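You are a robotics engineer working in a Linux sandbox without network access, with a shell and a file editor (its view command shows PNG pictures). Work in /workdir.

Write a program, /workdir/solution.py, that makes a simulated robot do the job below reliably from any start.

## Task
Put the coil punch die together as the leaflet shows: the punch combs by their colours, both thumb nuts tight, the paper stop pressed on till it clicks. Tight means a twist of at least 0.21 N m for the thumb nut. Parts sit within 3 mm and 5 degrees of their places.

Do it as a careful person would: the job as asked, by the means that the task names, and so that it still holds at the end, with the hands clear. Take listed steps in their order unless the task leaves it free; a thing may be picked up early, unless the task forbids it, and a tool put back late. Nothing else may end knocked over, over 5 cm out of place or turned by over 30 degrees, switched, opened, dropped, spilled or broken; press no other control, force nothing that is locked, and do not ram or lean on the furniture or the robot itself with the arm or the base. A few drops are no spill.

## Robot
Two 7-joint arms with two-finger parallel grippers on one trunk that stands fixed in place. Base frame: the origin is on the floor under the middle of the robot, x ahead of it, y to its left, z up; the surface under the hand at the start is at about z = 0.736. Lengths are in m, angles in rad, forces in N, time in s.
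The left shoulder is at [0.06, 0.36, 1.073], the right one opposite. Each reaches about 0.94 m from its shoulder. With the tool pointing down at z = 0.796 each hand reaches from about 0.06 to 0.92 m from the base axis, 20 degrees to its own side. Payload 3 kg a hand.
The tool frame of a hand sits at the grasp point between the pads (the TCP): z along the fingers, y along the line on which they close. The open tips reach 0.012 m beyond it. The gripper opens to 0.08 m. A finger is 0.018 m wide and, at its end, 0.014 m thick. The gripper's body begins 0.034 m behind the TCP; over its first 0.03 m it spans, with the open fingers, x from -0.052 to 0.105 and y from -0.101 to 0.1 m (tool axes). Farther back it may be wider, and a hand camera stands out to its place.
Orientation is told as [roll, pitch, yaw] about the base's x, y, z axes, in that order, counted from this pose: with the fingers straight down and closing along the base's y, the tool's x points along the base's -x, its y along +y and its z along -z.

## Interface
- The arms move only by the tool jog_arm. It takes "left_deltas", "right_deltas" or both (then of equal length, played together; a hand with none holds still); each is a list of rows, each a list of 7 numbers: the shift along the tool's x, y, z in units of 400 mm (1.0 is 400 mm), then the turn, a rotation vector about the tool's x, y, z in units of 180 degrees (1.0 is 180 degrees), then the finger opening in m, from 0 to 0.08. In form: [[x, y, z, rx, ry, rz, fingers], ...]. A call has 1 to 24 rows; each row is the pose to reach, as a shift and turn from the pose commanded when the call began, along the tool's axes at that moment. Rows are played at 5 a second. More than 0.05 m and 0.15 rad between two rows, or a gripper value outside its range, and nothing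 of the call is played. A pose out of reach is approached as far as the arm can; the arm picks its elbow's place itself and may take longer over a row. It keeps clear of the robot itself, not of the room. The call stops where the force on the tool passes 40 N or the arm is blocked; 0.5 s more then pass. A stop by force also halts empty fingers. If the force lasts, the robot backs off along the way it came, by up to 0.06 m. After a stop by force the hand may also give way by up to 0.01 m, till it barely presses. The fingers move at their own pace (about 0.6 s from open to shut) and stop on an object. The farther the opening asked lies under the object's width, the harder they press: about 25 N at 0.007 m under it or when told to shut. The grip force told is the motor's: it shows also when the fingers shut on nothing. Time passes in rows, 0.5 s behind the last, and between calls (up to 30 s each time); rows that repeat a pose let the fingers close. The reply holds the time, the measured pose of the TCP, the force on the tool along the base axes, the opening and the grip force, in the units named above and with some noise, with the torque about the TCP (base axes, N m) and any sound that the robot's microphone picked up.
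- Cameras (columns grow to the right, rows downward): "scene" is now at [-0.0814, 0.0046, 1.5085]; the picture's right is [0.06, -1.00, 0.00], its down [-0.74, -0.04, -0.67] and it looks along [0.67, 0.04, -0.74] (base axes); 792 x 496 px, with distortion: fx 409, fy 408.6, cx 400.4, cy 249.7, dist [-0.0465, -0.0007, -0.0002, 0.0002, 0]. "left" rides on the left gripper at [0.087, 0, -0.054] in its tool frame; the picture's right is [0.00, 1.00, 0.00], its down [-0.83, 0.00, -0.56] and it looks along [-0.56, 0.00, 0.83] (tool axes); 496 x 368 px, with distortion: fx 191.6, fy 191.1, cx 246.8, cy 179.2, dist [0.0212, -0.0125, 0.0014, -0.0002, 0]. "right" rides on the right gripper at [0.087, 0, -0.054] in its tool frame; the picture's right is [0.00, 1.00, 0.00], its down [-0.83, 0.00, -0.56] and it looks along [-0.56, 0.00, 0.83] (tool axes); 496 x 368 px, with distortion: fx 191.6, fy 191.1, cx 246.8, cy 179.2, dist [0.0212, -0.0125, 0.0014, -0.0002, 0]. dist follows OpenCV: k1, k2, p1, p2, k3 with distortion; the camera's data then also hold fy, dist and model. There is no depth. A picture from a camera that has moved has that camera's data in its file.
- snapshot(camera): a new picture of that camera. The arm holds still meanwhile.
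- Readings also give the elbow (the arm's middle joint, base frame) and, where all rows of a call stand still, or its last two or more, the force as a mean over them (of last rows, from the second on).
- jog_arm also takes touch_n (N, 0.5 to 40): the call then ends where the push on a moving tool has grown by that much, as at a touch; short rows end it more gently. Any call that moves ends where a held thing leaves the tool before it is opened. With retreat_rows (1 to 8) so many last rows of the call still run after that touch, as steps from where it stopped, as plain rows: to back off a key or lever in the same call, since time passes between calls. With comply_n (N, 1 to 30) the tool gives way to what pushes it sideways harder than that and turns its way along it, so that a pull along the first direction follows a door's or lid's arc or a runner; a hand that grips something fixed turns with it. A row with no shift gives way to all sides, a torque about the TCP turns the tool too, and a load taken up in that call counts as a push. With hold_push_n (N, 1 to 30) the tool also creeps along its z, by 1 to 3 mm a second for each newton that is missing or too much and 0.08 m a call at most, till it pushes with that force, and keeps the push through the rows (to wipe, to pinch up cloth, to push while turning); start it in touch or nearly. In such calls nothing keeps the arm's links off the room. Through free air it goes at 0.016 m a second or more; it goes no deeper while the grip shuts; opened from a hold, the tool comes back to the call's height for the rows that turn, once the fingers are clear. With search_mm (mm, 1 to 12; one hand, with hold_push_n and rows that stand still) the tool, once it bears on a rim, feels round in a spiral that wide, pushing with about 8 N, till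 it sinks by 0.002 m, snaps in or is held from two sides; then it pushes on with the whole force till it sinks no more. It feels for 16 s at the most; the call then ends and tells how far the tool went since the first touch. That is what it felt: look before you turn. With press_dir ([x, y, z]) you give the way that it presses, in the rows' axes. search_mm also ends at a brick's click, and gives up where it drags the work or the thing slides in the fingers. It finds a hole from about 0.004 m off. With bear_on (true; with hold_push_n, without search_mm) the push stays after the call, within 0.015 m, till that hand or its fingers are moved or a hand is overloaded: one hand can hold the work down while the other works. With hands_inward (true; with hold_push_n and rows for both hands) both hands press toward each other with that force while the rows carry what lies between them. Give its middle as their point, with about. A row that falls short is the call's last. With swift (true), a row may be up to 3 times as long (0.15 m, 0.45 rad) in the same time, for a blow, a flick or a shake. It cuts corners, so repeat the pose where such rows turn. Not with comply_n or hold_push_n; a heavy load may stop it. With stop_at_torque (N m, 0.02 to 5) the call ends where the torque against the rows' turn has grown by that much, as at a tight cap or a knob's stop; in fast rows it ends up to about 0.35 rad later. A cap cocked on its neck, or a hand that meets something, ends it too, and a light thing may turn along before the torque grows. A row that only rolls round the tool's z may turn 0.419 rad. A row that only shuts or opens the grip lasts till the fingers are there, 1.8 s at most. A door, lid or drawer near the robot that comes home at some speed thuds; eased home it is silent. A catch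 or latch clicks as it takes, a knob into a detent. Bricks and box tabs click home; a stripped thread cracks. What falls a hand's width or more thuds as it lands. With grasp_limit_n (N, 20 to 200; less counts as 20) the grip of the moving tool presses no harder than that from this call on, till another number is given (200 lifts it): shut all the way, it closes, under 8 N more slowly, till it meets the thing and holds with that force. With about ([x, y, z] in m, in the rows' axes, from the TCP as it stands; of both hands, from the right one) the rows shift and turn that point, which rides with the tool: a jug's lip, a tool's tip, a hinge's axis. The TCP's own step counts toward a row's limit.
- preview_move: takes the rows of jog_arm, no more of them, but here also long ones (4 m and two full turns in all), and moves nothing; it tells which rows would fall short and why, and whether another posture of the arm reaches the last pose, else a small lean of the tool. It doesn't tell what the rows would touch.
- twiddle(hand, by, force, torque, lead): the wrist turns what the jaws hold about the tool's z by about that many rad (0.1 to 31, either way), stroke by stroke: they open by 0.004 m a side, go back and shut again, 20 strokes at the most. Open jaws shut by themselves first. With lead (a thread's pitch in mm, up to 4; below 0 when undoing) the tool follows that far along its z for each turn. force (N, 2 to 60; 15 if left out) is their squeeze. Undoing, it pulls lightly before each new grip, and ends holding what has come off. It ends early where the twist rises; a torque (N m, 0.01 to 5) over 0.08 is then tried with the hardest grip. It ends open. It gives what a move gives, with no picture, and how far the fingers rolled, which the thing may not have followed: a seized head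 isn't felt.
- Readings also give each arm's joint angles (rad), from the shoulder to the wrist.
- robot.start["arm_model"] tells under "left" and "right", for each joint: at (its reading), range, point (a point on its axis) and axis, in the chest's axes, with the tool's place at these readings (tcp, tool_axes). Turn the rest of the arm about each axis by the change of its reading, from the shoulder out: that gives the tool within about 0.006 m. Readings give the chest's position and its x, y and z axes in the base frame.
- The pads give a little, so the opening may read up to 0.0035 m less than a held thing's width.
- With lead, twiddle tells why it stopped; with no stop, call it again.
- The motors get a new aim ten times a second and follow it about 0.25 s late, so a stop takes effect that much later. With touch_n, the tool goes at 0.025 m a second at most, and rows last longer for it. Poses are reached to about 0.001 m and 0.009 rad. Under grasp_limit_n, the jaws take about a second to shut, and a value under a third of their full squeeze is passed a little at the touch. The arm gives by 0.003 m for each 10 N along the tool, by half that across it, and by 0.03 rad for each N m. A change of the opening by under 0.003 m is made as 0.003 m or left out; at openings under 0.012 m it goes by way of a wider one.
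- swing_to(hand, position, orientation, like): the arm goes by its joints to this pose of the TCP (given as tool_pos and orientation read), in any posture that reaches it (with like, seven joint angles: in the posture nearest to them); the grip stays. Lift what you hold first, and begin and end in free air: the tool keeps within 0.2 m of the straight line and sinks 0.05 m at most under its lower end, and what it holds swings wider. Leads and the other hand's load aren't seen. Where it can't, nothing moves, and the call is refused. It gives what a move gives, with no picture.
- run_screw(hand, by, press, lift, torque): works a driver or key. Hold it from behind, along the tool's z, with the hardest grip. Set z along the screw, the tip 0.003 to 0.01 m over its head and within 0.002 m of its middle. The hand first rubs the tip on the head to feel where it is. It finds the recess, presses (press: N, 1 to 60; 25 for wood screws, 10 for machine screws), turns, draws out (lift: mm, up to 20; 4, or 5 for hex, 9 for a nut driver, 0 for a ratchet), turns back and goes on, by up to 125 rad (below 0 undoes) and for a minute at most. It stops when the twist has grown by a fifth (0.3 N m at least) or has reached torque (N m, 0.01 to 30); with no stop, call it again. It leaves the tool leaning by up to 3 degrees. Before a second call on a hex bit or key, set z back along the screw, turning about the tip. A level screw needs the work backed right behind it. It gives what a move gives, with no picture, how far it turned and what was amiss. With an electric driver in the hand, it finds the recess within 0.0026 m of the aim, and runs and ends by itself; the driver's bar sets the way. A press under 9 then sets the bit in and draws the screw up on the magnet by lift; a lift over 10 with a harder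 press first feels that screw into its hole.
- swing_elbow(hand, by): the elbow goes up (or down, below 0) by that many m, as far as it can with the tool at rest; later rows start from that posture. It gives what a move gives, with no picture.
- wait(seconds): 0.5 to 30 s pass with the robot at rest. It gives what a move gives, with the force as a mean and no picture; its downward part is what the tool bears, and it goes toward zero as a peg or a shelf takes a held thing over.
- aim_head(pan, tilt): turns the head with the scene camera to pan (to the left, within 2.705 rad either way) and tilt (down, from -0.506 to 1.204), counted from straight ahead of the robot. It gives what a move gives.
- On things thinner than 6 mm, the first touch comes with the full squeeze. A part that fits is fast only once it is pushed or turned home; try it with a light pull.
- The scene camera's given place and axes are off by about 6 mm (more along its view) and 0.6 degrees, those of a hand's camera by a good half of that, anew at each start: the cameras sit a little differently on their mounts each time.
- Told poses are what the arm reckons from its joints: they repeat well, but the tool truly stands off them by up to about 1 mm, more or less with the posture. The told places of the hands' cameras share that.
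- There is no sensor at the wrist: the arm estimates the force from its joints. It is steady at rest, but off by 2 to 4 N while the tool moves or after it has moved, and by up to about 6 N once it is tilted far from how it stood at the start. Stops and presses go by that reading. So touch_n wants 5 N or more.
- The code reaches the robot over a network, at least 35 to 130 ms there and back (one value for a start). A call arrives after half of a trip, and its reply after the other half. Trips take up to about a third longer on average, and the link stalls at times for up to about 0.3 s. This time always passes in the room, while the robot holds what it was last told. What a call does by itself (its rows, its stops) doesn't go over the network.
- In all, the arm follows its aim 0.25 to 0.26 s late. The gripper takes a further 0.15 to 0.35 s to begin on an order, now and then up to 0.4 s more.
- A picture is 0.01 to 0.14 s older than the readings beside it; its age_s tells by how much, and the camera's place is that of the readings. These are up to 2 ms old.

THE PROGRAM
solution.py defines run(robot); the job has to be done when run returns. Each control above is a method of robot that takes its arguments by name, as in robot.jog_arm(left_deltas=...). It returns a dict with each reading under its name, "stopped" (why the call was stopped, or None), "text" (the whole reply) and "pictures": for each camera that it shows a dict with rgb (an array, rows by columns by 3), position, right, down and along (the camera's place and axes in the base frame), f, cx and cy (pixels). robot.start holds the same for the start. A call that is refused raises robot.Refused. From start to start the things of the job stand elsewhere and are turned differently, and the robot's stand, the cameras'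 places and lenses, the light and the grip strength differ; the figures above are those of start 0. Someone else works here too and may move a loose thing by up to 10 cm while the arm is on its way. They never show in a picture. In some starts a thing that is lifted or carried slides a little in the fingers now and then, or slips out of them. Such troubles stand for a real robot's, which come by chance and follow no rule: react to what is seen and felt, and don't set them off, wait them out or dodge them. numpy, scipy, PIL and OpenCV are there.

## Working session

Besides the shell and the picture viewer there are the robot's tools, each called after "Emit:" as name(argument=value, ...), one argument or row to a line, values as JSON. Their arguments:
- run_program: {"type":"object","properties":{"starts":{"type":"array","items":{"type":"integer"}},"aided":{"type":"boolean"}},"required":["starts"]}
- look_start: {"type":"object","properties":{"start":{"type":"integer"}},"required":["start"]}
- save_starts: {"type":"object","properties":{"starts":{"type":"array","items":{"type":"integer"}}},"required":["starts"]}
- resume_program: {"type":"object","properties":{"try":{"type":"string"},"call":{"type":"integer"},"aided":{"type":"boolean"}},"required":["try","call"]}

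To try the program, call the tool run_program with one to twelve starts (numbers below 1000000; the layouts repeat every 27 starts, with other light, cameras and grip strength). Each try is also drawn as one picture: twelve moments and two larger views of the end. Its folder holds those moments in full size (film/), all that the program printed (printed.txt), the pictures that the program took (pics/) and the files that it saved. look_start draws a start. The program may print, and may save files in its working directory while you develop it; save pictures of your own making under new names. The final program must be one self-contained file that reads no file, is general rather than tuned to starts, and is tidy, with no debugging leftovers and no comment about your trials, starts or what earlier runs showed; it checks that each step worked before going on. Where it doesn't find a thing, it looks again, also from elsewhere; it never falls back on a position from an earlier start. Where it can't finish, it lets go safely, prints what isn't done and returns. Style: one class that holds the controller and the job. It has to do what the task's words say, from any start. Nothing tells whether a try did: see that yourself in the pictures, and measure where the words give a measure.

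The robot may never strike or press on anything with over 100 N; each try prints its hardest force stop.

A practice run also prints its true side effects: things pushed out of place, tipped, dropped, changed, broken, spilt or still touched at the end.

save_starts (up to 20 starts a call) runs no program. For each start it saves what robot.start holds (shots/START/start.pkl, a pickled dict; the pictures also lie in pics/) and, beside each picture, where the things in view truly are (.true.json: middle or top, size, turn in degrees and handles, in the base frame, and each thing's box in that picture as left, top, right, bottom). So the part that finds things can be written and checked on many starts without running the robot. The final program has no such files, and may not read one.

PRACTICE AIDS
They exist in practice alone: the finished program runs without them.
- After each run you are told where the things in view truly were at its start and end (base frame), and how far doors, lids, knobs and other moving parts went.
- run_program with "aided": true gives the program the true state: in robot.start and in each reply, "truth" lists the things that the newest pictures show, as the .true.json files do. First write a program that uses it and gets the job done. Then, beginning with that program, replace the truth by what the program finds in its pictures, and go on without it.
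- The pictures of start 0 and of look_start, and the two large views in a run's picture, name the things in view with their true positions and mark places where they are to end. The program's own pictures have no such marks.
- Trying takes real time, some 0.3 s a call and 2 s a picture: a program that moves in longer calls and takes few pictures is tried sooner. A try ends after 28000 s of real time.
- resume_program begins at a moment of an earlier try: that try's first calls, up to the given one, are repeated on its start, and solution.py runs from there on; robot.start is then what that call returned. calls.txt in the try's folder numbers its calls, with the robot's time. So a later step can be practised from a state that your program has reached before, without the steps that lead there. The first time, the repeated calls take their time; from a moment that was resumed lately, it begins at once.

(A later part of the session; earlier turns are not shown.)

```bash
cd /workdir && cat src/job.py
```

```text
# ---------------------------------------------------------------- the controller and the job

TABLE_GUESS = 0.736
WORKSPACE = np.array([[0.3, -0.55], [1.1, -0.55], [1.1, 0.75], [0.3, 0.75]])
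LOOSE_FORMS = (DIE_PLATE, GUIDE_PLATE, TOP_BAR, PAN, *COMBS.values(), SLEEVE, RING, STOP, NUT)
CLOSE, NEAR, FAR = (0.15, 0.19, 0.25), (0.22, 0.28, 0.35), (0.3, 0.38, 0.46)
FAIR_RATING = 0.38
RELAY_COST = 1.2
FASTENED_FROM = {'nut': 11 * MM, 'stop': 11 * MM}


class DieAssembler:
    """Drives both arms and puts the die together.

    A RuntimeError stands for a setback within a step. What has to be seen to before the work goes on, such as
    looking for a part that has gone astray, waits in the list of chores.
    """

    def __init__(self, robot):
        self.robot = robot
        start = robot.start
        chest = frame(start['chest position'], np.array(start['chest axes']).T)
        self.hands = [Record(name=name, side=side, arm=make_arm(start['arm_model'][name], chest), load=None,
                             camera=Record(name=name, error=np.eye(4)), asked=0.08, parked=False)
                      for name, side in (('left', 1), ('right', -1))]
        self.head = Record(name='scene', error=np.eye(4))
        self.cameras = [self.head] + [hand.camera for hand in self.hands]
        self.read(start)
        for hand in self.hands:
            hand.aim = hand.T
        self.table, self.region, self.bare = TABLE_GUESS, WORKSPACE, None
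        self.shoe, self.fixtures, self.loose, self.seated = None, [], [], []
        self.holds, self.chores, self.mishaps, self.clicked, self.last_sight = {}, [], [], False, None

    # ---- what is known

    def known(self, *without):
        things = self.fixtures + self.seated + self.loose + [self.shoe] * (self.shoe is not None)
        return [t for t in things if all(t is not w for w in without)]

    def forget(self, thing):
        self.loose = [t for t in self.loose if t is not thing]

    def empty(self, places):
        return [p for p in places if all(t.place is not p for t in self.seated)]

    def has_arrived(self, thing, place):
        """Whether a loose part is at the place, or as near to it as it gets before it is made fast."""
        short = FASTENED_FROM.get(thing.form.kind, 0)
        return thing.form is place.form and lies_at(thing, self.shoe.T @ place.T, 2 * MM + short / 6, 2 * MM + short)

    def ground(self, *without):
        return ground_of(self.known(*without), self.table)

    def uncharted(self):
        """A stand-in for the table and all on it, as long as that has not been seen."""
        blocks = [box((640, 0, 0), (560, 1400, 240)), box((900, 100, 0), (500, 1000, 580))]
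        return ground_of([Record(form=Record(solids=blocks), T=frame(self.table * Z))], self.table)

    def holds_for(self, form):
        key = form.kind, form.colour
        if key not in self.holds:
            self.holds[key] = holds_of(form)
        return self.holds[key]

    # ---- moving

    def read(self, reply):
        for hand in self.hands:
            get = {key[len(hand.name) + 1:]: value for key, value in reply.items() if key.startswith(hand.name)}
            hand.T = frame(get['tool_pos'], Rotation.from_euler('xyz', get['orientation']).as_matrix()) @ DOWN
            hand.q, hand.force, hand.opening = np.array(get['joint angles']), np.array(get['ft_force']), get['width']
        if any(word in reply['text'].partition('heard:')[2] for word in ('snap', 'click')):
            self.clicked = True
        if 'left the tool' in (reply.get('stopped') or ''):
            self.read(self.robot.wait(seconds=1.0))
        return reply

    def play(self, hand, poses, **options):
        """Plays tool poses as rows and returns the reply."""
        rows = [np.r_[step[:3, 3] / 0.4, rotvec(step[:3, :3]) / np.pi, hand.asked].tolist()
                for step in (inv(hand.aim) @ T for T in poses)]
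        reply = self.read(self.robot.jog_arm(**{hand.name + '_deltas': rows}, **options))
        if reply['stopped']:
            way = offset(hand.aim, poses[-1])
            share = (hand.T - hand.aim)[:3, 3] @ way[:3] / (way[:3] @ way[:3] + 1e-9)
            poses = [nudged(hand.aim, way * np.clip(share, 0, 1))]
        hand.aim, hand.parked = poses[-1], False
        if 'now the measured one' in reply['text']:
            hand.aim = hand.T
        return reply

    def anchor(self, hand):
        """With the tool in free air, takes the measured pose for the commanded one if the two have parted."""
        if norm(offset(hand.aim, hand.T) * [1, 1, 1, 0.05, 0.05, 0.05]) > 1.5 * MM:
            hand.aim = hand.T

    def push(self, hand, force, poses, **options):
        """Plays the poses while pressing straight down with the force."""
        self.play(hand, poses, hold_push_n=force, press_dir=(-hand.aim[2, :3]).tolist(), **options)
        self.anchor(hand)

    def jog(self, hand, goal, step=0.02, **options):
        """Moves the tool straight to the goal, by step a row; returns why it was stopped, if it was."""
        way = offset(hand.aim, goal)
        count = int(max(norm(way[:3]) / step, norm(way[3:]) / min(5 * step + 0.02, 0.12))) + 1
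        poses = [nudged(hand.aim, way * k / count) for k in range(1, count + 1)]
        for k in range(0, count, 24):
            stopped = self.play(hand, poses[k:k + 24], **options)['stopped']
            if stopped:
                return stopped
        return None

    def descend(self, hand, goal, step, touch=6):
        """Lowers the tool to the goal unless it touches something; tells how far above the goal it ended."""
        stopped = self.jog(hand, goal, step, touch_n=touch)
        self.note('down', hand, goal, stopped)
        self.check_load(hand)
        return hand.T[2, 3] - goal[2, 3]

    def rise(self, hand, height):
        self.anchor(hand)
        self.jog(hand, raised(hand.aim, height), 6 * MM)
        self.anchor(hand)
        self.check_load(hand)

    def set_jaws(self, hand, opening):
        if abs(opening - hand.asked) > MM / 2:
            hand.asked = float(np.clip(opening, 0, 0.08))
            self.play(hand, [hand.aim] * 2)

    def riding_points(self, hand):
        points = [BODY_POINTS[::2], finger_points(max(hand.opening, 0))[::3]]
        if hand.load:
            points.append(apply(hand.grip, surface_points(hand.load.form.solids, 8 * MM)))
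        return np.vstack(points)

    def get_clear(self, hand, ground):
        """Lifts the hand straight up out of whatever it is among."""
        gap = headroom(ground, hand.T, self.riding_points(hand))
        if gap < 13 * MM:
            self.rise(hand, min(18 * MM - gap, 0.12))

    def follow(self, hand, T, q, ground):
        """Takes the tool through free air to the pose T, in the posture q."""
        self.get_clear(hand, ground)
        stops = route(hand.arm, ground, self.riding_points(hand), hand.q, q)
        if stops is None:
            raise RuntimeError('no free way for the arm')
        for k, stop in enumerate(stops, 1):
            goal = T if k == len(stops) else forward(hand.arm, stop[None])[0][0]
            angles = Rotation.from_matrix((goal @ DOWN)[:3, :3]).as_euler('xyz')
            reply = self.read(self.robot.swing_to(hand=hand.name, position=goal[:3, 3].tolist(),
                                                  orientation=angles.tolist(), like=stop.tolist()))
            hand.aim, hand.parked = hand.T if reply['stopped'] else goal, False
            self.check_load(hand)
            if reply['stopped']:
                raise RuntimeError('the arm was stopped on its way: ' + reply['stopped'])

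    def park(self, hand, ground):
        if not hand.parked:
            T = frame([0.33, 0.6 * hand.side, self.table + 0.33]) @ tool_pose(0.6 * hand.side, 0)
            self.follow(hand, T, postures(hand.arm, ground, T[None])[0][0], ground)
            hand.parked = True

    def travel(self, hand, T, q, ground):
        """Takes the tool to the pose T once the other arm is out of the way; empty jaws are opened there."""
        for other in self.hands:
            if other is not hand:
                self.park(other, ground)
        self.follow(hand, T, q, ground)
        if not hand.load:
            self.set_jaws(hand, 0.08)

    def hover(self, hand, T, q, least):
        """Travels to a free place above the pose T."""
        ground, points = self.ground(), self.riding_points(hand)
        if not hand.load:
            points = np.vstack([points, finger_points(0.08)[::3]])
        inward = unit((hand.arm.points[1] - T[:3, 3]) * [1, 1, 0])
        for back in (0, 0.01, 0.02, 0.04):
            above = frame(back * inward) @ T
            above = raised(above, max(least, 18 * MM - min(headroom(ground, pose, points) for pose in (T, above))))
            found = near_posture(hand.arm, above, q)
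            if found is not None:
                return self.travel(hand, above, found, ground)
        raise RuntimeError('the place above the work is out of reach')

    # ---- seeing

    def snap(self, camera):
        self.read(self.robot.wait(seconds=0.5))
        picture = self.robot.snapshot(camera=camera.name)['pictures'][camera.name]
        return make_view(picture, camera, np.vstack([arm_solids(h.arm, h.q, h.T, h.opening) for h in self.hands]))

    def look_at(self, point, count, distances, hands=None, ground=None):
        """New views of a point from directions that differ from each other."""
        solids = solids_of([t for t in self.known() if norm(t.T[:3, 3] - point) > 0.03])
        solids = solids[distance(solids, point[None] + 4 * MM * Z)[:, 0] > MM]
        ground = ground or self.ground()
        offers = [v for hand in hands or self.hands for v in viewpoints(hand, ground, solids, point, distances)]
        views = []
        while offers and len(views) < count:
            ways = np.array([unit(v.T[:3, 3] - point) for v in views] + [-Z])
            offers.sort(key=lambda v: v.cost + 0.5 * v.hand.parked + 0.12 * np.abs(v.q - v.hand.q).max()
                        - 2.5 * min(norm(ways - v.way).min(), 0.9) - 0.7 * v.way[2])
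            offer = offers.pop(0)
            try:
                self.travel(offer.hand, offer.T, offer.q, ground)
            except (RuntimeError, self.robot.Refused):
                continue
            views.append(self.snap(offer.hand.camera))
        return views

    def overview(self, ground, pan=0.1, tilt=0.85):
        for hand in self.hands:
            self.park(hand, ground)
        self.read(self.robot.aim_head(pan=pan, tilt=tilt))
        return self.snap(self.head)

    def calibrate(self, things, views, reaches):
        """Fits the things and the cameras' mounts together."""
        beliefs = [belief(t.T, 30, 0.0005, 0.1) if t.form.kind in FIXTURES else loose_belief(t) for t in things]
        adjust(things, beliefs, views, self.known(*things), reaches, 0.4, self.cameras)
        self.table = self.shoe.T[2, 3]

    def search(self, form, count, views, point=None, radius=0.0):
        """The likeliest things of a shape in the views: anywhere on the table, or round a point."""
        region, ledge = self.region, 38 * MM
        if point is not None:
            circle = np.float32(point[:2] + radius * spokes(12)[:, :2])
            area, shared = cv2.intersectConvexConvex(circle, np.float32(region))
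            if area < 1e-4 or not views:
                return []
            region, ledge = cv2.convexHull(shared)[:, 0].astype(float), 115 * MM
        found = detect(form, count, views, self.known(), self.table, region, ledge)
        for view in views:
            view.maps.clear()
        self.note('found', form, found, views)
        return found[:count]

    def find_shoe(self):
        """Finds the shoe, and measures by it where the cameras sit and how high the table is; returns the views."""
        ground = self.uncharted()
        shifts = 4 * MM * np.array(list(itertools.product(range(-13, 14), range(-11, 12), range(-5, 6))))
        for pan, tilt in ((0.1, 0.85), (-0.3, 0.7), (0.5, 0.7)):
            self.shoe, self.table = None, TABLE_GUESS
            for camera in self.cameras:
                camera.error = np.eye(4)
            wide = self.overview(ground, pan, tilt)
            for shoe in self.search(SHOE, 1, [wide]):
                point, heading = shoe.T[:3, 3], frame(R=shoe.T[:3, :3])
                views = [v for hand in self.hands for v in self.look_at(point + 0.02 * Z, 3, FAR, [hand], ground)]
                shift = shifts[sweep(SHOE, heading[None], point + shifts, views, 2.5, 100).argmax()]
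                self.head.error = frame(shift @ wide.told[:3, :3])
                self.shoe, shoe.T, wide.T = shoe, frame(shift) @ shoe.T, wide.told @ self.head.error
                views.append(wide)
                self.calibrate([shoe], views, ((8, 6, 5), (4, 3, 3)))
                self.shoe = polished(fitted(SHOE, shoe.T, views, [], self.table), views, [], self.table)
                self.calibrate([self.shoe], views, ((5, 4, 3), (2, 2, 1.5)))
                self.note('shoe', shift, self.shoe.rating, edge_agreement(SHOE, self.shoe.T, views, solids_of([]))[0])
                if edge_agreement(SHOE, self.shoe.T, views, solids_of([]))[0] > FAIR_RATING:
                    return views
        raise RuntimeError('the die shoe is not to be seen')

    def chart(self, views):
        """Finds the leaflet, the table's outline, the board and the rack."""
        self.fixtures, self.region = [], WORKSPACE
        self.fixtures += self.search(LEAFLET, 1, views)
        grid, bare = bare_table(views, self.known(), self.table, WORKSPACE)
        self.region = table_outline(grid, bare)
        for form in (BOARD, RACK):
            self.fixtures.append(wooden_slab(form, views, self.known(), self.table, self.region))
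        filled = cv2.morphologyEx(np.uint8(bare), cv2.MORPH_CLOSE, np.ones((11, 11)))
        self.bare = grid[cv2.erode(filled, np.ones((9, 9))) > 0]

    def survey(self):
        """Finds the shoe, the things round it and the loose parts."""
        views = self.find_shoe()
        self.chart(views)
        for fixture, count in zip(self.fixtures[-2:], (5, 3)):
            views += self.look_at(fixture.T[:3, 3] + 0.02 * Z, count, NEAR)
        for hand in self.hands:
            views += self.look_at(self.shoe.T[:3, 3] + 0.04 * Z, 2, (0.2, 0.26), [hand])
        self.calibrate([self.shoe, self.fixtures[-2]], views, ((4, 3, 2), (2, 1.5)))
        self.chart(views)
        for form in LOOSE_FORMS:
            count = sum(place.form is form for place in PLACES)
            found = [t for t in self.search(form, count, views) if t.rating > 0.3]
            self.loose += found
            self.chores += [partial(self.hunt, form, self.fixtures[-2].T[:3, 3])] * (count - len(found))
        self.calibrate([self.shoe, self.fixtures[-2]] + [t for t in self.loose if t.rating > CLEAR_RATING], views,
                       ((2, 1.5, 1.5),))

    def inspect(self, thing):
< truncated lines 298-549 >
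        self.last_sight = self.snap(hand.camera), hand.T
        self.rise(hand, 0.03)
        self.measure_load(hand, 1.0)

    def line_up(self, hand, station):
        """Brings the held part just over the station; returns the tool's pose with the part home, and the drop."""
        ground = self.ground()
        for _ in range(3):
            grip, way = hand.grip, self.placement(hand, station, ground)
            if way is None or abs(hand.opening - hand.width) > 5 * MM:
                raise RuntimeError('the part cannot be put there as it is held')
            home = raised(way.leave, -way.drop) @ grip
            self.hover(hand, way.leave, way.leave_posture, station.entry - way.drop + 0.02)
            self.jog(hand, raised(way.leave, station.entry - way.drop + 0.01), 5 * MM, touch_n=8)
            view = self.measure_load(hand, 0.6)
            if norm(offset(grip, hand.grip) * [1, 1, 1, 0.04, 0.04, 0.04]) < 3 * MM:
                break
        if station.base:
            home = self.measure_base(station.base, view, hand.load) @ inv(station.base.T) @ home
        goal = home @ inv(hand.grip)
        self.jog(hand, raised(goal, station.entry + 8 * MM), 2 * MM)
        return goal, way.drop

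    def ease_in(self, hand, goal, entry, drop, enough):
        """Lowers the held part over what guides it, feeling for the way where it catches; tells whether it came
        to within enough of the goal."""
        self.descend(hand, raised(goal, max(entry - 4 * MM, drop)), MM)
        if hand.T[2, 3] - goal[2, 3] < entry - 2.5 * MM:
            self.descend(hand, raised(goal, drop), 2 * MM)
        for _ in range(3):
            before = hand.T[2, 3]
            if before - goal[2, 3] < enough:
                break
            self.push(hand, 7, [hand.aim] * 3, search_mm=2.5)
            self.note('down', hand, goal, 0)
            self.check_load(hand)
            if before - hand.T[2, 3] < 1.5 * MM:
                break
        return hand.T[2, 3] - goal[2, 3] < enough

    def deliver(self, hand, station):
        """Leaves the held part at the station."""
        thing, self.clicked = hand.load, False
        for _ in range(2):
            goal, drop = self.line_up(hand, station)
            enough = FASTENED_FROM.get(thing.form.kind, drop + 2 * MM)
            if (self.ease_in(hand, goal, station.entry, drop, enough) if station.base
                    else self.descend(hand, raised(goal, -5 * MM), MM) < 12 * MM):
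                break
        else:
            self.chores += [self.relocate_die] * (station.base is self.shoe)
            raise RuntimeError('the part does not go home')
        short = hand.T[2, 3] - goal[2, 3] if station.place and thing.form.kind in FASTENED_FROM else 0
        self.release(hand)
        if station.base:
            thing.T, thing.rating = raised(goal, short) @ hand.grip, 1

    def release(self, hand):
        self.check_load(hand)
        thing, hand.load = hand.load, None
        thing.T, thing.rating = hand.T @ hand.grip, 0
        self.loose.append(thing)
        self.open_round(hand, hand.T, max(hand.width, hand.opening), self.ground(thing))
        self.rise(hand, 0.03)

    def set_down(self, hand):
        """Gets a part out of the hand and onto a free spot of the table, however it is held."""
        ground = self.ground()
        for group in self.stopovers(hand.load.form, ground):
            ways = [way for way in (self.placement(hand, s, ground) for s in group if not s.base) if way]
            if ways:
                way = min(ways, key=lambda w: w.cost)
                break
        else:
            spot = next(free_spots(ground, self.bare, self.region, hand.arm.points[1:2]))
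            poses = np.array([frame(spot + 0.1 * Z) @ tool_pose(yaw, 0) for yaw in np.arange(12) * np.pi / 6])
            q, costs = postures(hand.arm, ground, poses, hand.q)
            gaps = room(ground.maps[4], poses, self.riding_points(hand))
            k = np.argmin(costs - 100 * gaps)
            way = Record(leave=raised(poses[k], -gaps[k]), leave_posture=q[k])
        self.hover(hand, way.leave, way.leave_posture, 0.03)
        self.descend(hand, raised(way.leave, -0.02), 2 * MM)
        self.release(hand)

    def transfer(self, thing, plan):
        """Carries a part from where it lies to the plan's station. A pose counts as a mishap till it has worked."""
        self.note('plan', thing, plan)
        self.mishaps.append(plan.take)
        self.pick(thing, plan)
        self.mishaps[-1] = plan.leave
        self.deliver(plan.hand, plan.station)
        self.mishaps.pop()

    def tighten(self, nut, home):
        """Runs a nut down its thread and ends with strokes at the hardest grip; tells whether it came tight."""
        plan = self.reach_for(self.ground(nut), NUT, TURNING_HOLD, home)
        if plan is None:
            raise RuntimeError('the nut is out of reach')
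        hand = plan.hand
        self.hover(hand, plan.take, plan.take_posture, 0.03)
        self.set_jaws(hand, 0.044)
        self.come_down(hand, raised(plan.take, max(nut.T[2, 3] - home[2, 3] - 2 * MM, 0)))
        for angle in (15, 15, 10, 10, 10):
            reply = self.read(self.robot.twiddle(hand=hand.name, by=angle, force=15, torque=0.27, lead=1.25))
            hand.aim, hand.asked = hand.T, hand.opening
            upright = tool_pose(np.arctan2(-hand.T[1, 0], -hand.T[0, 0]), 0)
            self.jog(hand, frame([*home[:2, 3], max(hand.T[2, 3], plan.take[2, 3])]) @ upright)
            if reply['stopped']:
                break
        self.jog(hand, hand.aim @ turn(Z, min(hand.arm.high[6] - hand.q[6] - 2.1, 0)))
        self.set_jaws(hand, 0)
        for _ in range(2):
            self.jog(hand, hand.aim @ turn(Z, 1.0), 0.01)
        tight = bool(reply['stopped']) and hand.opening > 22 * MM
        self.set_jaws(hand, 0.044)
        self.rise(hand, 0.03)
        return tight

    def press_home(self, stop, home):
        """Presses the paper stop down with the shut fingers; tells whether it clicked."""
        plan = self.reach_for(self.ground(stop), STOP, PRESSING_HOLDS, raised(home, STOP.hull[:, 2].max()))
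        if plan is None:
            raise RuntimeError('the paper stop is out of reach')
        hand = plan.hand
        self.approach(stop, plan)
        self.touch_down(hand, plan.take)
        for force in (12, 20, 30):
            self.push(hand, force, [hand.aim] * 10)
            self.note('down', hand, plan.take, 0)
            if self.clicked:
                break
        self.rise(hand, 0.04)
        return self.clicked

    def confirm(self, thing, place):
        """Makes fast a part that lies at its place, if it needs that, and counts it as seated if it is seen so."""
        def is_home(within):
            return thing.rating > 0.3 and lies_at(thing, self.shoe.T @ place.T, within, within)

        make_fast = {'nut': self.tighten, 'stop': self.press_home}.get(thing.form.kind)
        fast = make_fast is None or make_fast(thing, self.shoe.T @ place.T)
        if not (thing.inspected and is_home(2 * MM)):
            self.look_over(thing, place, [self.snap(min(self.hands, key=lambda h: h.parked).camera)])
            if not is_home(1.5 * MM):
                self.relocate_die()
                top = apply(self.shoe.T @ place.T, thing.form.hull[:, 2].max() * Z)
                self.look_over(thing, place, self.look_at(top, 3, CLOSE))
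        if not (fast and is_home(2 * MM)):
            thing.rating, thing.inspected = 0, False
            raise RuntimeError(f'the {place.name} is not home yet')
        self.forget(thing)
        self.seated.append(Record(form=thing.form, T=self.shoe.T @ place.T, place=place))

    def haul(self, plan):
        """With the jaws shut on a thing, slides it as planned and lets go."""
        hand = plan.hand
        self.jog(hand, frame((plan.leave - plan.take)[:3, 3]) @ hand.aim, 3 * MM, touch_n=30)
        self.set_jaws(hand, plan.width + 5 * MM)
        self.rise(hand, 0.04)

    def drag(self, thing, plan):
        """Presses on top of a part with the shut fingers and takes it along as planned."""
        hand, shift = plan.hand, (plan.leave - plan.take)[:3, 3]
        self.touch_down(hand, self.approach(thing, plan))
        poses = [frame(max(share, 0) * shift) @ hand.aim for share in np.linspace(-0.15, 1, 24)]
        self.push(hand, 25 if thing.form.kind == 'plate' else 6, poses)
        self.rise(hand, 0.04)

    def slide(self, thing):
        """Slides a part toward where it can be lifted; tells whether there was a way."""
        plan = self.plan_slide(thing)
        if plan is None:
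            return False
        self.note('SLIDE', thing.form.kind, plan.width, (plan.leave - plan.take)[:3, 3], plan.cost)
        self.mishaps.append(plan.take)
        if plan.width:
            self.grasp(thing, plan)
            self.haul(plan)
        else:
            self.drag(thing, plan)
        thing.T = settled(self.ground(thing), thing.form, frame((plan.leave - plan.take)[:3, 3]) @ thing.T)
        return True

    def clear_round(self, thing):
        """Works at moving away a loose part that keeps the hands from this one; tells whether there is a way."""
        def is_free(*without):
            return self.reach_for(self.ground(thing, *without), thing.form, self.holds_for(thing.form), thing.T)

        neighbours = [] if is_free() else sorted(self.loose, key=lambda t: norm((t.T - thing.T)[:3, 3]))[1:5]
        for other in filter(is_free, neighbours):
            if in_doubt(other):
                self.review(other)
                return True
            if choice := self.choose([other], [], 1.0):
                self.transfer(*choice)
                return True
        return False

    def workable(self, T):
        """Whether the hands can get at every part's place with the shoe at the pose T."""
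        parts = [Record(form=place.form, T=T @ place.T) for place in PLACES]
        for place in PLACES[::-1]:
            part = parts.pop()
            ground = ground_of(self.fixtures + [Record(form=SHOE, T=T)] + parts, self.table)
            extra = {'nut': [TURNING_HOLD], 'stop': [PRESSING_HOLDS]}.get(part.form.kind, [])
            for holds in extra + [self.holds_for(part.form)]:
                plan = self.reach_for(ground, part.form, holds, part.T, place.drop)
                if plan is None or plan.cost > 4:
                    return False
        return True

    def plan_tow(self):
        """The shortest pull on a pillar that brings the whole die within reach, and where it ends; or None."""
        ground = self.ground(self.shoe)
        for length, heading, x in itertools.product((0.03, 0.045, 0.06, 0.08, 0.11), (0, 1, -1, 2, -2, 3, -3), PILLARS):
            pillar, across = np.array([x, AXIS, 0]) * MM, turn(Z, np.pi / 2 + 0.35 * heading)
            poses = towed(self.shoe.T, pillar, length * across[:3, 1])
            if slides_freely(ground, self.region, SHOE, poses):
                source = self.options(ground, SHOE, TOWING_HOLD, frame(apply(self.shoe.T, pillar)) @ across)
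                plan = best_slide(self.hands, ground, TOWING_HOLD, source, length * across[:3, 1])
                if plan and self.workable(frame(0.01 * X) @ poses[-1]):
                    return plan, poses[-1]
        return None

    # ---- the job

    def bring_within_reach(self):
        """Pulls the shoe nearer by a pillar if the hands could not finish the die where it stands."""
        for _ in range(3):
            if self.workable(frame(3 * MM * X) @ self.shoe.T) or not (tow := self.plan_tow()):
                return
            plan, end = tow
            self.note('DRAG', (plan.leave - plan.take)[:3, 3], end[:3, 3])
            try:
                self.hover(plan.hand, plan.take, plan.take_posture, 0.06)
                self.set_jaws(plan.hand, 0.04)
                self.come_down(plan.hand, plan.take)
                self.set_jaws(plan.hand, 0)
                self.haul(plan)
                self.shift_die(end)
            except (RuntimeError, self.robot.Refused) as setback:
                self.note('SETBACK', setback)
                self.mishaps.append(plan.take)
            self.relocate_die()

    def advance(self, places):
        """Makes one move toward filling the places."""
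        things = [t for t in self.loose if any(p.form is t.form for p in places)]
        if doubtful := [t for t in things if in_doubt(t)]:
            self.review(doubtful[0])
        elif not things:
            self.chores.append(partial(self.hunt, places[0].form, self.shoe.T[:3, 3]))
            raise RuntimeError('the part is not to be seen')
        elif arrived := [(t, p) for t in things for p in places if self.has_arrived(t, p)]:
            self.confirm(*arrived[0])
        elif choice := self.choose(things, places, 1.0) or self.choose(things, places, 0.2):
            self.transfer(*choice)
        elif not any(self.clear_round(t) or self.slide(t) for t in things):
            for thing in things:
                thing.rating, thing.inspected = 0, False
            raise RuntimeError('no hand can take hold of the part')

    def fill(self, places):
        """Does one step of the leaflet, going on after setbacks; tells whether it is done."""
        setbacks = 0
        for _ in range(30 + 20 * len(places)):
            if not self.empty(places) or setbacks > 8 + 2 * len(places):
                break
            try:
                for hand in self.hands:
                    if hand.load:
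                        self.set_down(hand)
                if self.chores:
                    self.chores[0]()
                    del self.chores[0]
                else:
                    self.advance(self.empty(places))
            except (RuntimeError, self.robot.Refused) as setback:
                self.note('SETBACK', setback)
                setbacks += 1
        return not self.empty(places)

    def withdraw(self):
        """Sets down what is held and takes both hands away from the work."""
        for hand in sorted(self.hands, key=lambda h: h.parked):
            try:
                if hand.load:
                    self.set_down(hand)
                self.park(hand, self.ground() if self.fixtures else self.uncharted())
            except (RuntimeError, self.robot.Refused) as setback:
                print(f'The {hand.name} hand stays where it is: {setback}')

    def assemble(self):
        try:
            self.survey()
            self.bring_within_reach()
            for places in STEPS:
                self.note('step', places)
                if not self.fill(places):
                    break
        except (RuntimeError, self.robot.Refused) as setback:
            print('Cannot go on:', setback)
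        self.withdraw()
        missing = [place.name for place in self.empty(PLACES)]
        print('Not done: ' + ', '.join(missing) if missing else 'The die is put together.')


def run(robot):
    DieAssembler(robot).assemble()
```

```bash
cd /workdir && sed -n 297,551p src/job.py
```

```text
    def inspect(self, thing):
        """Takes a close look at a loose part; if it is there, it is known anew and returned."""
        form, point = thing.form, thing.T[:3, 3]
        views = self.look_at(point, 3, NEAR if form.radius > 0.05 else CLOSE)
        self.forget(thing)
        found = [polished(fitted(form, thing.T, views, self.known(), self.table), views, self.known(), self.table)]
        if found[0].rating < 0.65:
            found += self.search(form, 1, views, point, 0.03 + form.radius)
        thing = best_rated(found)
        self.note('found', form, [thing], views)
        if thing.rating < FAIR_RATING:
            return None
        thing.inspected = True
        self.loose.append(thing)
        return thing

    def hunt(self, form, point):
        """Looks for a part round a point, then farther and farther off."""
        tiles = grid_over(self.region + 0.08, 0.22).reshape(-1, 2)
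        tiles = tiles[(within(self.region, tiles) > 0) & (norm(tiles - point[:2]) > 0.08)]
        heights = widened(self.ground().heights, 30)
        for tile in [point[:2], *tiles[np.argsort(norm(tiles - point[:2]))][:9]]:
            middle = np.r_[tile, min(heights[cells_of(tile)], self.table + 0.05) + 0.01]
            views = self.look_at(middle, 4, NEAR)
            for guess in self.search(form, 1, views, middle, 0.16 + form.radius):
                if guess.rating > 0.2 and self.inspect(guess):
                    return

    def lose(self, thing, point):
        self.forget(thing)
        self.chores.append(partial(self.hunt, thing.form, point))

    def review(self, thing):
        if not self.inspect(thing):
            self.lose(thing, thing.T[:3, 3])

    def relocate_die(self):
        """Measures afresh where the die stands."""
        die, others = joined(self.shoe, self.seated), self.known(self.shoe, *self.seated)
        views = self.look_at(die.T[:3, 3] + 0.12 * Z, 4, CLOSE[1:])
        seen = fitted(die.form, die.T, views, others, self.table)
        if seen.rating < FAIR_RATING:
            seen = best_rated([seen] + detect(die.form, 1, views, others, self.table, self.region))
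        self.note('found', SHOE, [seen], views)
        if seen.rating < 0.2:
            raise RuntimeError('the die shoe is not to be seen')
        seen.T = frame([*seen.T[:2, 3], self.table], seen.T[:3, :3])
        adjust([seen], [belief(seen.T, [3, 3, 0.1], 0.0005, 0.03)], views, others, ((3, 2), (1.5, 1.5)), 0.4)
        self.shift_die(seen.T)

    def shift_die(self, T):
        step = T @ inv(self.shoe.T)
        for thing in [self.shoe] + self.seated:
            thing.T = step @ thing.T

    def measure_load(self, hand, slack):
        """Measures how the part sits in the jaws, also if it has slid since the last look; returns the view."""
        view = self.snap(hand.camera)
        self.check_load(hand)
        thing, known, before = hand.load, self.known(), hand.T @ hand.grip
        (last_view, last_pose), self.last_sight = self.last_sight, (view, hand.T)

        def refit(T, slack):
            guess = Record(form=thing.form, T=T)
            prior = belief(T, np.array([slack, 0.3, slack]), np.array([0.006, 0.06 * slack, 0.006]), axes=hand.T[:3, :3])
            adjust([guess], [prior], [view], known, ((5, 4, 3), (2, 1.5)))
            guess.rating, earlier = (edge_agreement(thing.form, pose @ inv(hand.T) @ guess.T, [v], solids_of(known))[0]
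                                     for v, pose in ((view, hand.T), (last_view, last_pose)))
            guess.gain = guess.rating - earlier
            return guess

        pads = hand.T @ frame(PAD_MIDDLE * Z)
        turns = np.array([frame(R=pads[:3, :3]) @ turn(Y, a) @ inv(pads) @ before
                          for a in np.arange(-0.7, 0.7, min(0.1, 2 * MM / thing.form.radius))])
        places = apply(pads, MM * np.array([(x, 0, z) for x in range(-12, 13, 2) for z in range(-12, 13, 2)]))
        scores = sweep(thing.form, turns, places, [view], 2.0)
        tops = zip(*np.unravel_index(np.argsort(-scores, axis=None)[:18:3], scores.shape))
        kept, slid = refit(before, slack), [refit(frame(places[i]) @ turns[j], 3) for i, j in tops]
        best = best_rated([kept] + [s for s in slid if kept.gain < -0.15 < 0.15 < s.gain
                                    and s.rating > max(kept.rating + 0.2, FAIR_RATING)])
        thing.T, thing.rating, hand.grip = best.T, best.rating, inv(hand.T) @ best.T
        self.note('load', thing, view, before, kept.gain, best_rated(slid).gain, kept.rating, best_rated(slid).rating)
        return view

    def measure_base(self, base, view, load):
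        """The pose of the shoe or the board as it shows in this view."""
        riders = self.seated if base is self.shoe else []
        seen, others = joined(base, riders), self.known(base, *riders) + [load]
        adjust([seen], [belief(seen.T, 0.2, 0.001, 0.002)], [view], others, ((3, 2), (1.5, 1.5)))
        seen.rating, count = edge_agreement(seen.form, seen.T, [view], solids_of(others))
        self.note('die', seen, view, base.T, count)
        if base is self.shoe and seen.rating < 0.2 and count > 100:
            self.chores.append(self.relocate_die)
            raise RuntimeError('the die is not where it was')
        return seen.T

    def look_over(self, thing, place, views):
        """Measures how far down a part has gone that was let go at its place."""
        guesses, others = [], self.known(thing)
        for height in np.arange(0, place.drop + 8 * MM, 2.5 * MM):
            guess = Record(form=thing.form, T=raised(self.shoe.T @ place.T, height))
            adjust([guess], [belief(guess.T, [1, 1, 3], 0.04)], views, others, ((3, 2), (1.5, 1.5)))
            guess.rating = edge_agreement(guess.form, guess.T, views, solids_of(others))[0]
            guesses.append(guess)
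        best = best_rated(guesses)
        thing.T, thing.rating = best.T, best.rating
        self.note('seat', thing, views[0], self.shoe.T @ place.T)

    # ---- planning

    def options(self, ground, form, holds, T, drop=0.0, care=1.0, hands=None):
        """The ways to hold a thing at the pose T; those like one that went wrong before cost more."""
        options = hold_options(hands or self.hands, ground, form, holds, T, 4 * MM, drop, care)
        for option, bad in itertools.product(options.values(), self.mishaps):
            apart = (option.poses - bad)[:, :3] * [1, 1, 1, 30]
            option.costs += 1.5 * np.exp(-3 * (apart ** 2).sum((1, 2)))
        return options

    def reach_for(self, ground, form, holds, T, drop=0.0):
        """The best way to put a hand on a thing at the pose T, or None."""
        options = self.options(ground, form, holds, T, drop)
        return best_transfer(self.hands, holds, options, options)

    def stopovers(self, form, ground):
        """Groups of places where a part can be left for a while, the handiest group first."""
        if form.kind == 'comb':
            board, pins = self.fixtures[-2], -form.hull[:, 2].min() - 10 * MM
            slots = [frame([*slot[9:11], 48 * MM]) @ turn(Z, np.pi / 2) for slot in SLOTS]
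            yield [Record(place=None, base=board, T=T, entry=pins, drop=3 * MM, penalty=0) for T in slots
                   if room(ground.heights, (board.T @ T)[None], surface_points(form.solids[:1], 4 * MM))[0] > -2 * MM]
        shoulders = np.array([hand.arm.points[1] for hand in self.hands])
        skin = surface_points(form.solids, 5 * MM)
        for spot in itertools.islice(free_spots(ground, self.bare, self.region, shoulders), 4):
            poses = [(frame(spot) @ T, penalty) for T, penalty in resting_poses(form)]
            yield [Record(place=None, base=None, T=T, entry=0, drop=MM, penalty=penalty) for T, penalty in poses
                   if room(ground.maps[4], T[None], skin)[0] > -MM and within(self.region, apply(T, skin)).min() > 0]

    def plan_move(self, thing, source, places):
        """The first leg of the cheapest way to get a part to one of the places, by stopovers if need be; or None."""
        form, holds, ground = thing.form, self.holds_for(thing.form), self.ground(thing)
        seats = [Record(place=p, base=self.shoe, T=p.T, entry=p.entry, drop=p.drop, penalty=0) for p in places]
        stations, best = [], None
        for level, group in enumerate(itertools.chain([seats], self.stopovers(form, ground))):
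            for station in group:
                station.options = self.options(ground, form, holds, pose_of(station), station.drop)
                station.rest = 0 if station.place else np.inf if places else station.penalty
            stations += group
            for _, a, b in itertools.product(range(3), stations, stations):
                if b.rest + RELAY_COST < a.rest and (leg := best_transfer(self.hands, holds, a.options, b.options)):
                    a.rest = min(a.rest, a.penalty + RELAY_COST + leg.cost + b.rest)
            for station in stations:
                leg = best_transfer(self.hands, holds, source, station.options)
                if leg and leg.cost + station.rest < (best.total if best else np.inf):
                    best = Record(**vars(leg), station=station, total=leg.cost + station.rest)
            if best and best.total < 3.2 + 3 * level:
                break
        return best

    def choose(self, things, places, care):
        """A part that can be moved on, the easiest first but those on the die before all, with the plan; or None."""
        ranked = []
        for thing in things:
            holds = self.holds_for(thing.form)
            source = self.options(self.ground(thing), thing.form, holds, thing.T, care=care)
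            on_die = (np.abs(apply(inv(self.shoe.T), thing.T[:3, 3])[:2]) < SHOE.solids[0, 12:14]).all()
            ranked.append((min((holds.costs + o.costs).min() for o in source.values()) - 10 * on_die, thing, source))
        for cost, thing, source in sorted(ranked, key=lambda entry: entry[0]):
            if np.isfinite(cost) and (plan := self.plan_move(thing, source, [p for p in places if p.form is thing.form])):
                return thing, plan
        return None

    def plan_slide(self, thing):
        """The first leg of the cheapest way to slide a part to where it can be lifted, or None."""
        form, ground, top, best = thing.form, self.ground(thing), frame(thing.T[:3, 3]), None
        top[2, 3] = height_map(solids_of([thing]), self.table)[cells_of(top[:3, 3])]
        means = [(form, sliding_holds(form), thing.T)] * int(form.radius > 0.05) + [(STOP, PRESSING_HOLDS, top)]
        means = [(holds, self.options(ground, like, holds, T, care=0.2)) for like, holds, T in means]
        for legs in slide_paths(ground, self.region, thing):
            effort = 25 * norm(legs).sum() + RELAY_COST * len(legs)
            if best and effort + 2 > best.cost:
                break
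            ends = [frame(legs.sum(0) - short * unit(legs[-1])) @ thing.T for short in (0, 5 * MM)]
            lifts = [self.reach_for(ground, form, self.holds_for(form), settled(ground, form, T)) for T in ends]
            for holds, source in means * all(lifts):
                if plan := best_slide(self.hands, ground, holds, source, legs[0]):
                    plan.cost += effort + max(lift.cost for lift in lifts) + 1.5 * (len(means) > 1 and not plan.width)
                    best = min([plan, best or plan], key=lambda p: p.cost)
        return best

    def placement(self, hand, station, ground):
        """The best way to leave the held part at the station, as it sits in the jaws; or None."""
        holds = hold_set([(inv(hand.grip), hand.width, 0, 0)])
        options = self.options(ground, hand.load.form, holds, pose_of(station), station.drop + 2 * MM, 0.3, [hand])
        return best_transfer([hand], holds, options, options)

    # ---- handling

    def check_load(self, hand):
        if hand.load and hand.opening < 2 * MM:
            thing, hand.load = hand.load, None
            self.lose(thing, hand.T[:3, 3])
            raise RuntimeError('the part has slipped out of the jaws')

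    def open_round(self, hand, T, width, ground):
        """Opens the jaws wider than the width, by as much as there is room for at the pose T."""
        self.set_jaws(hand, width + next((s for s in (24 * MM, 16 * MM, 10 * MM, 7 * MM)
                                          if room(ground.maps[1], T[None], finger_points(width + s))[0] > 0), 4 * MM))

    def come_down(self, hand, T):
        """From above the pose T, lowers the empty hand to it."""
        self.jog(hand, frame([*T[:2, 3], hand.aim[2, 3]], T[:3, :3]))
        left = self.descend(hand, T, 4 * MM)
        if left > 2.5 * MM:
            left = self.descend(hand, T, 2 * MM, 5)
        if left > 2.5 * MM:
            raise RuntimeError('the fingers met something')

    def touch_down(self, hand, T):
        """From above the pose T, sets the shut fingers on what lies there."""
        self.set_jaws(hand, 0)
        self.jog(hand, frame([*T[:2, 3], hand.aim[2, 3]], T[:3, :3]))
        self.descend(hand, raised(T, -2 * MM), 2 * MM)

    def approach(self, thing, plan):
        """Takes the hand over a loose part for a last look at it; returns the tool's pose at the part."""
        self.hover(plan.hand, plan.take, plan.take_posture, 0.04)
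        view, before, others = self.snap(plan.hand.camera), thing.T, self.known(thing)
        adjust([thing], [belief(thing.T, 1, 0.05)], [view], others, ((4, 3), (2, 1.5)))
        shown, count = edge_agreement(thing.form, thing.T, [view], solids_of(others))
        self.note('pick', thing, view, before, shown, count)
        needed = 0.25 * (count > 15) if thing.inspected else 0.4
        thing.rating, thing.inspected = 0, False
        if shown < needed or norm(offset(before, thing.T) * [1, 1, 1, 0.015, 0.015, 0.015]) > 4 * MM:
            raise RuntimeError('the part is not where it was')
        return frame(thing.T[:3, 3] - before[:3, 3]) @ plan.take

    def grasp(self, thing, plan):
        """Closes a hand on a loose part."""
        hand, take = plan.hand, self.approach(thing, plan)
        self.open_round(hand, take, plan.width, self.ground(thing))
        self.come_down(hand, take)
        wide = hand.asked
        self.set_jaws(hand, 0)
        if not -4.5 * MM < hand.opening - plan.width < 3 * MM:
            self.set_jaws(hand, wide)
            raise RuntimeError('the jaws did not close on the part')

    def pick(self, thing, plan):
        hand = plan.hand
        self.grasp(thing, plan)
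        hand.load, hand.grip, hand.width = thing, inv(plan.hold), plan.width
        hand.grip[[0, 2], 3] = (inv(hand.T) @ thing.T)[[0, 2], 3]
        self.forget(thing)
        self.last_sight = self.snap(hand.camera), hand.T
        self.rise(hand, 0.03)
```

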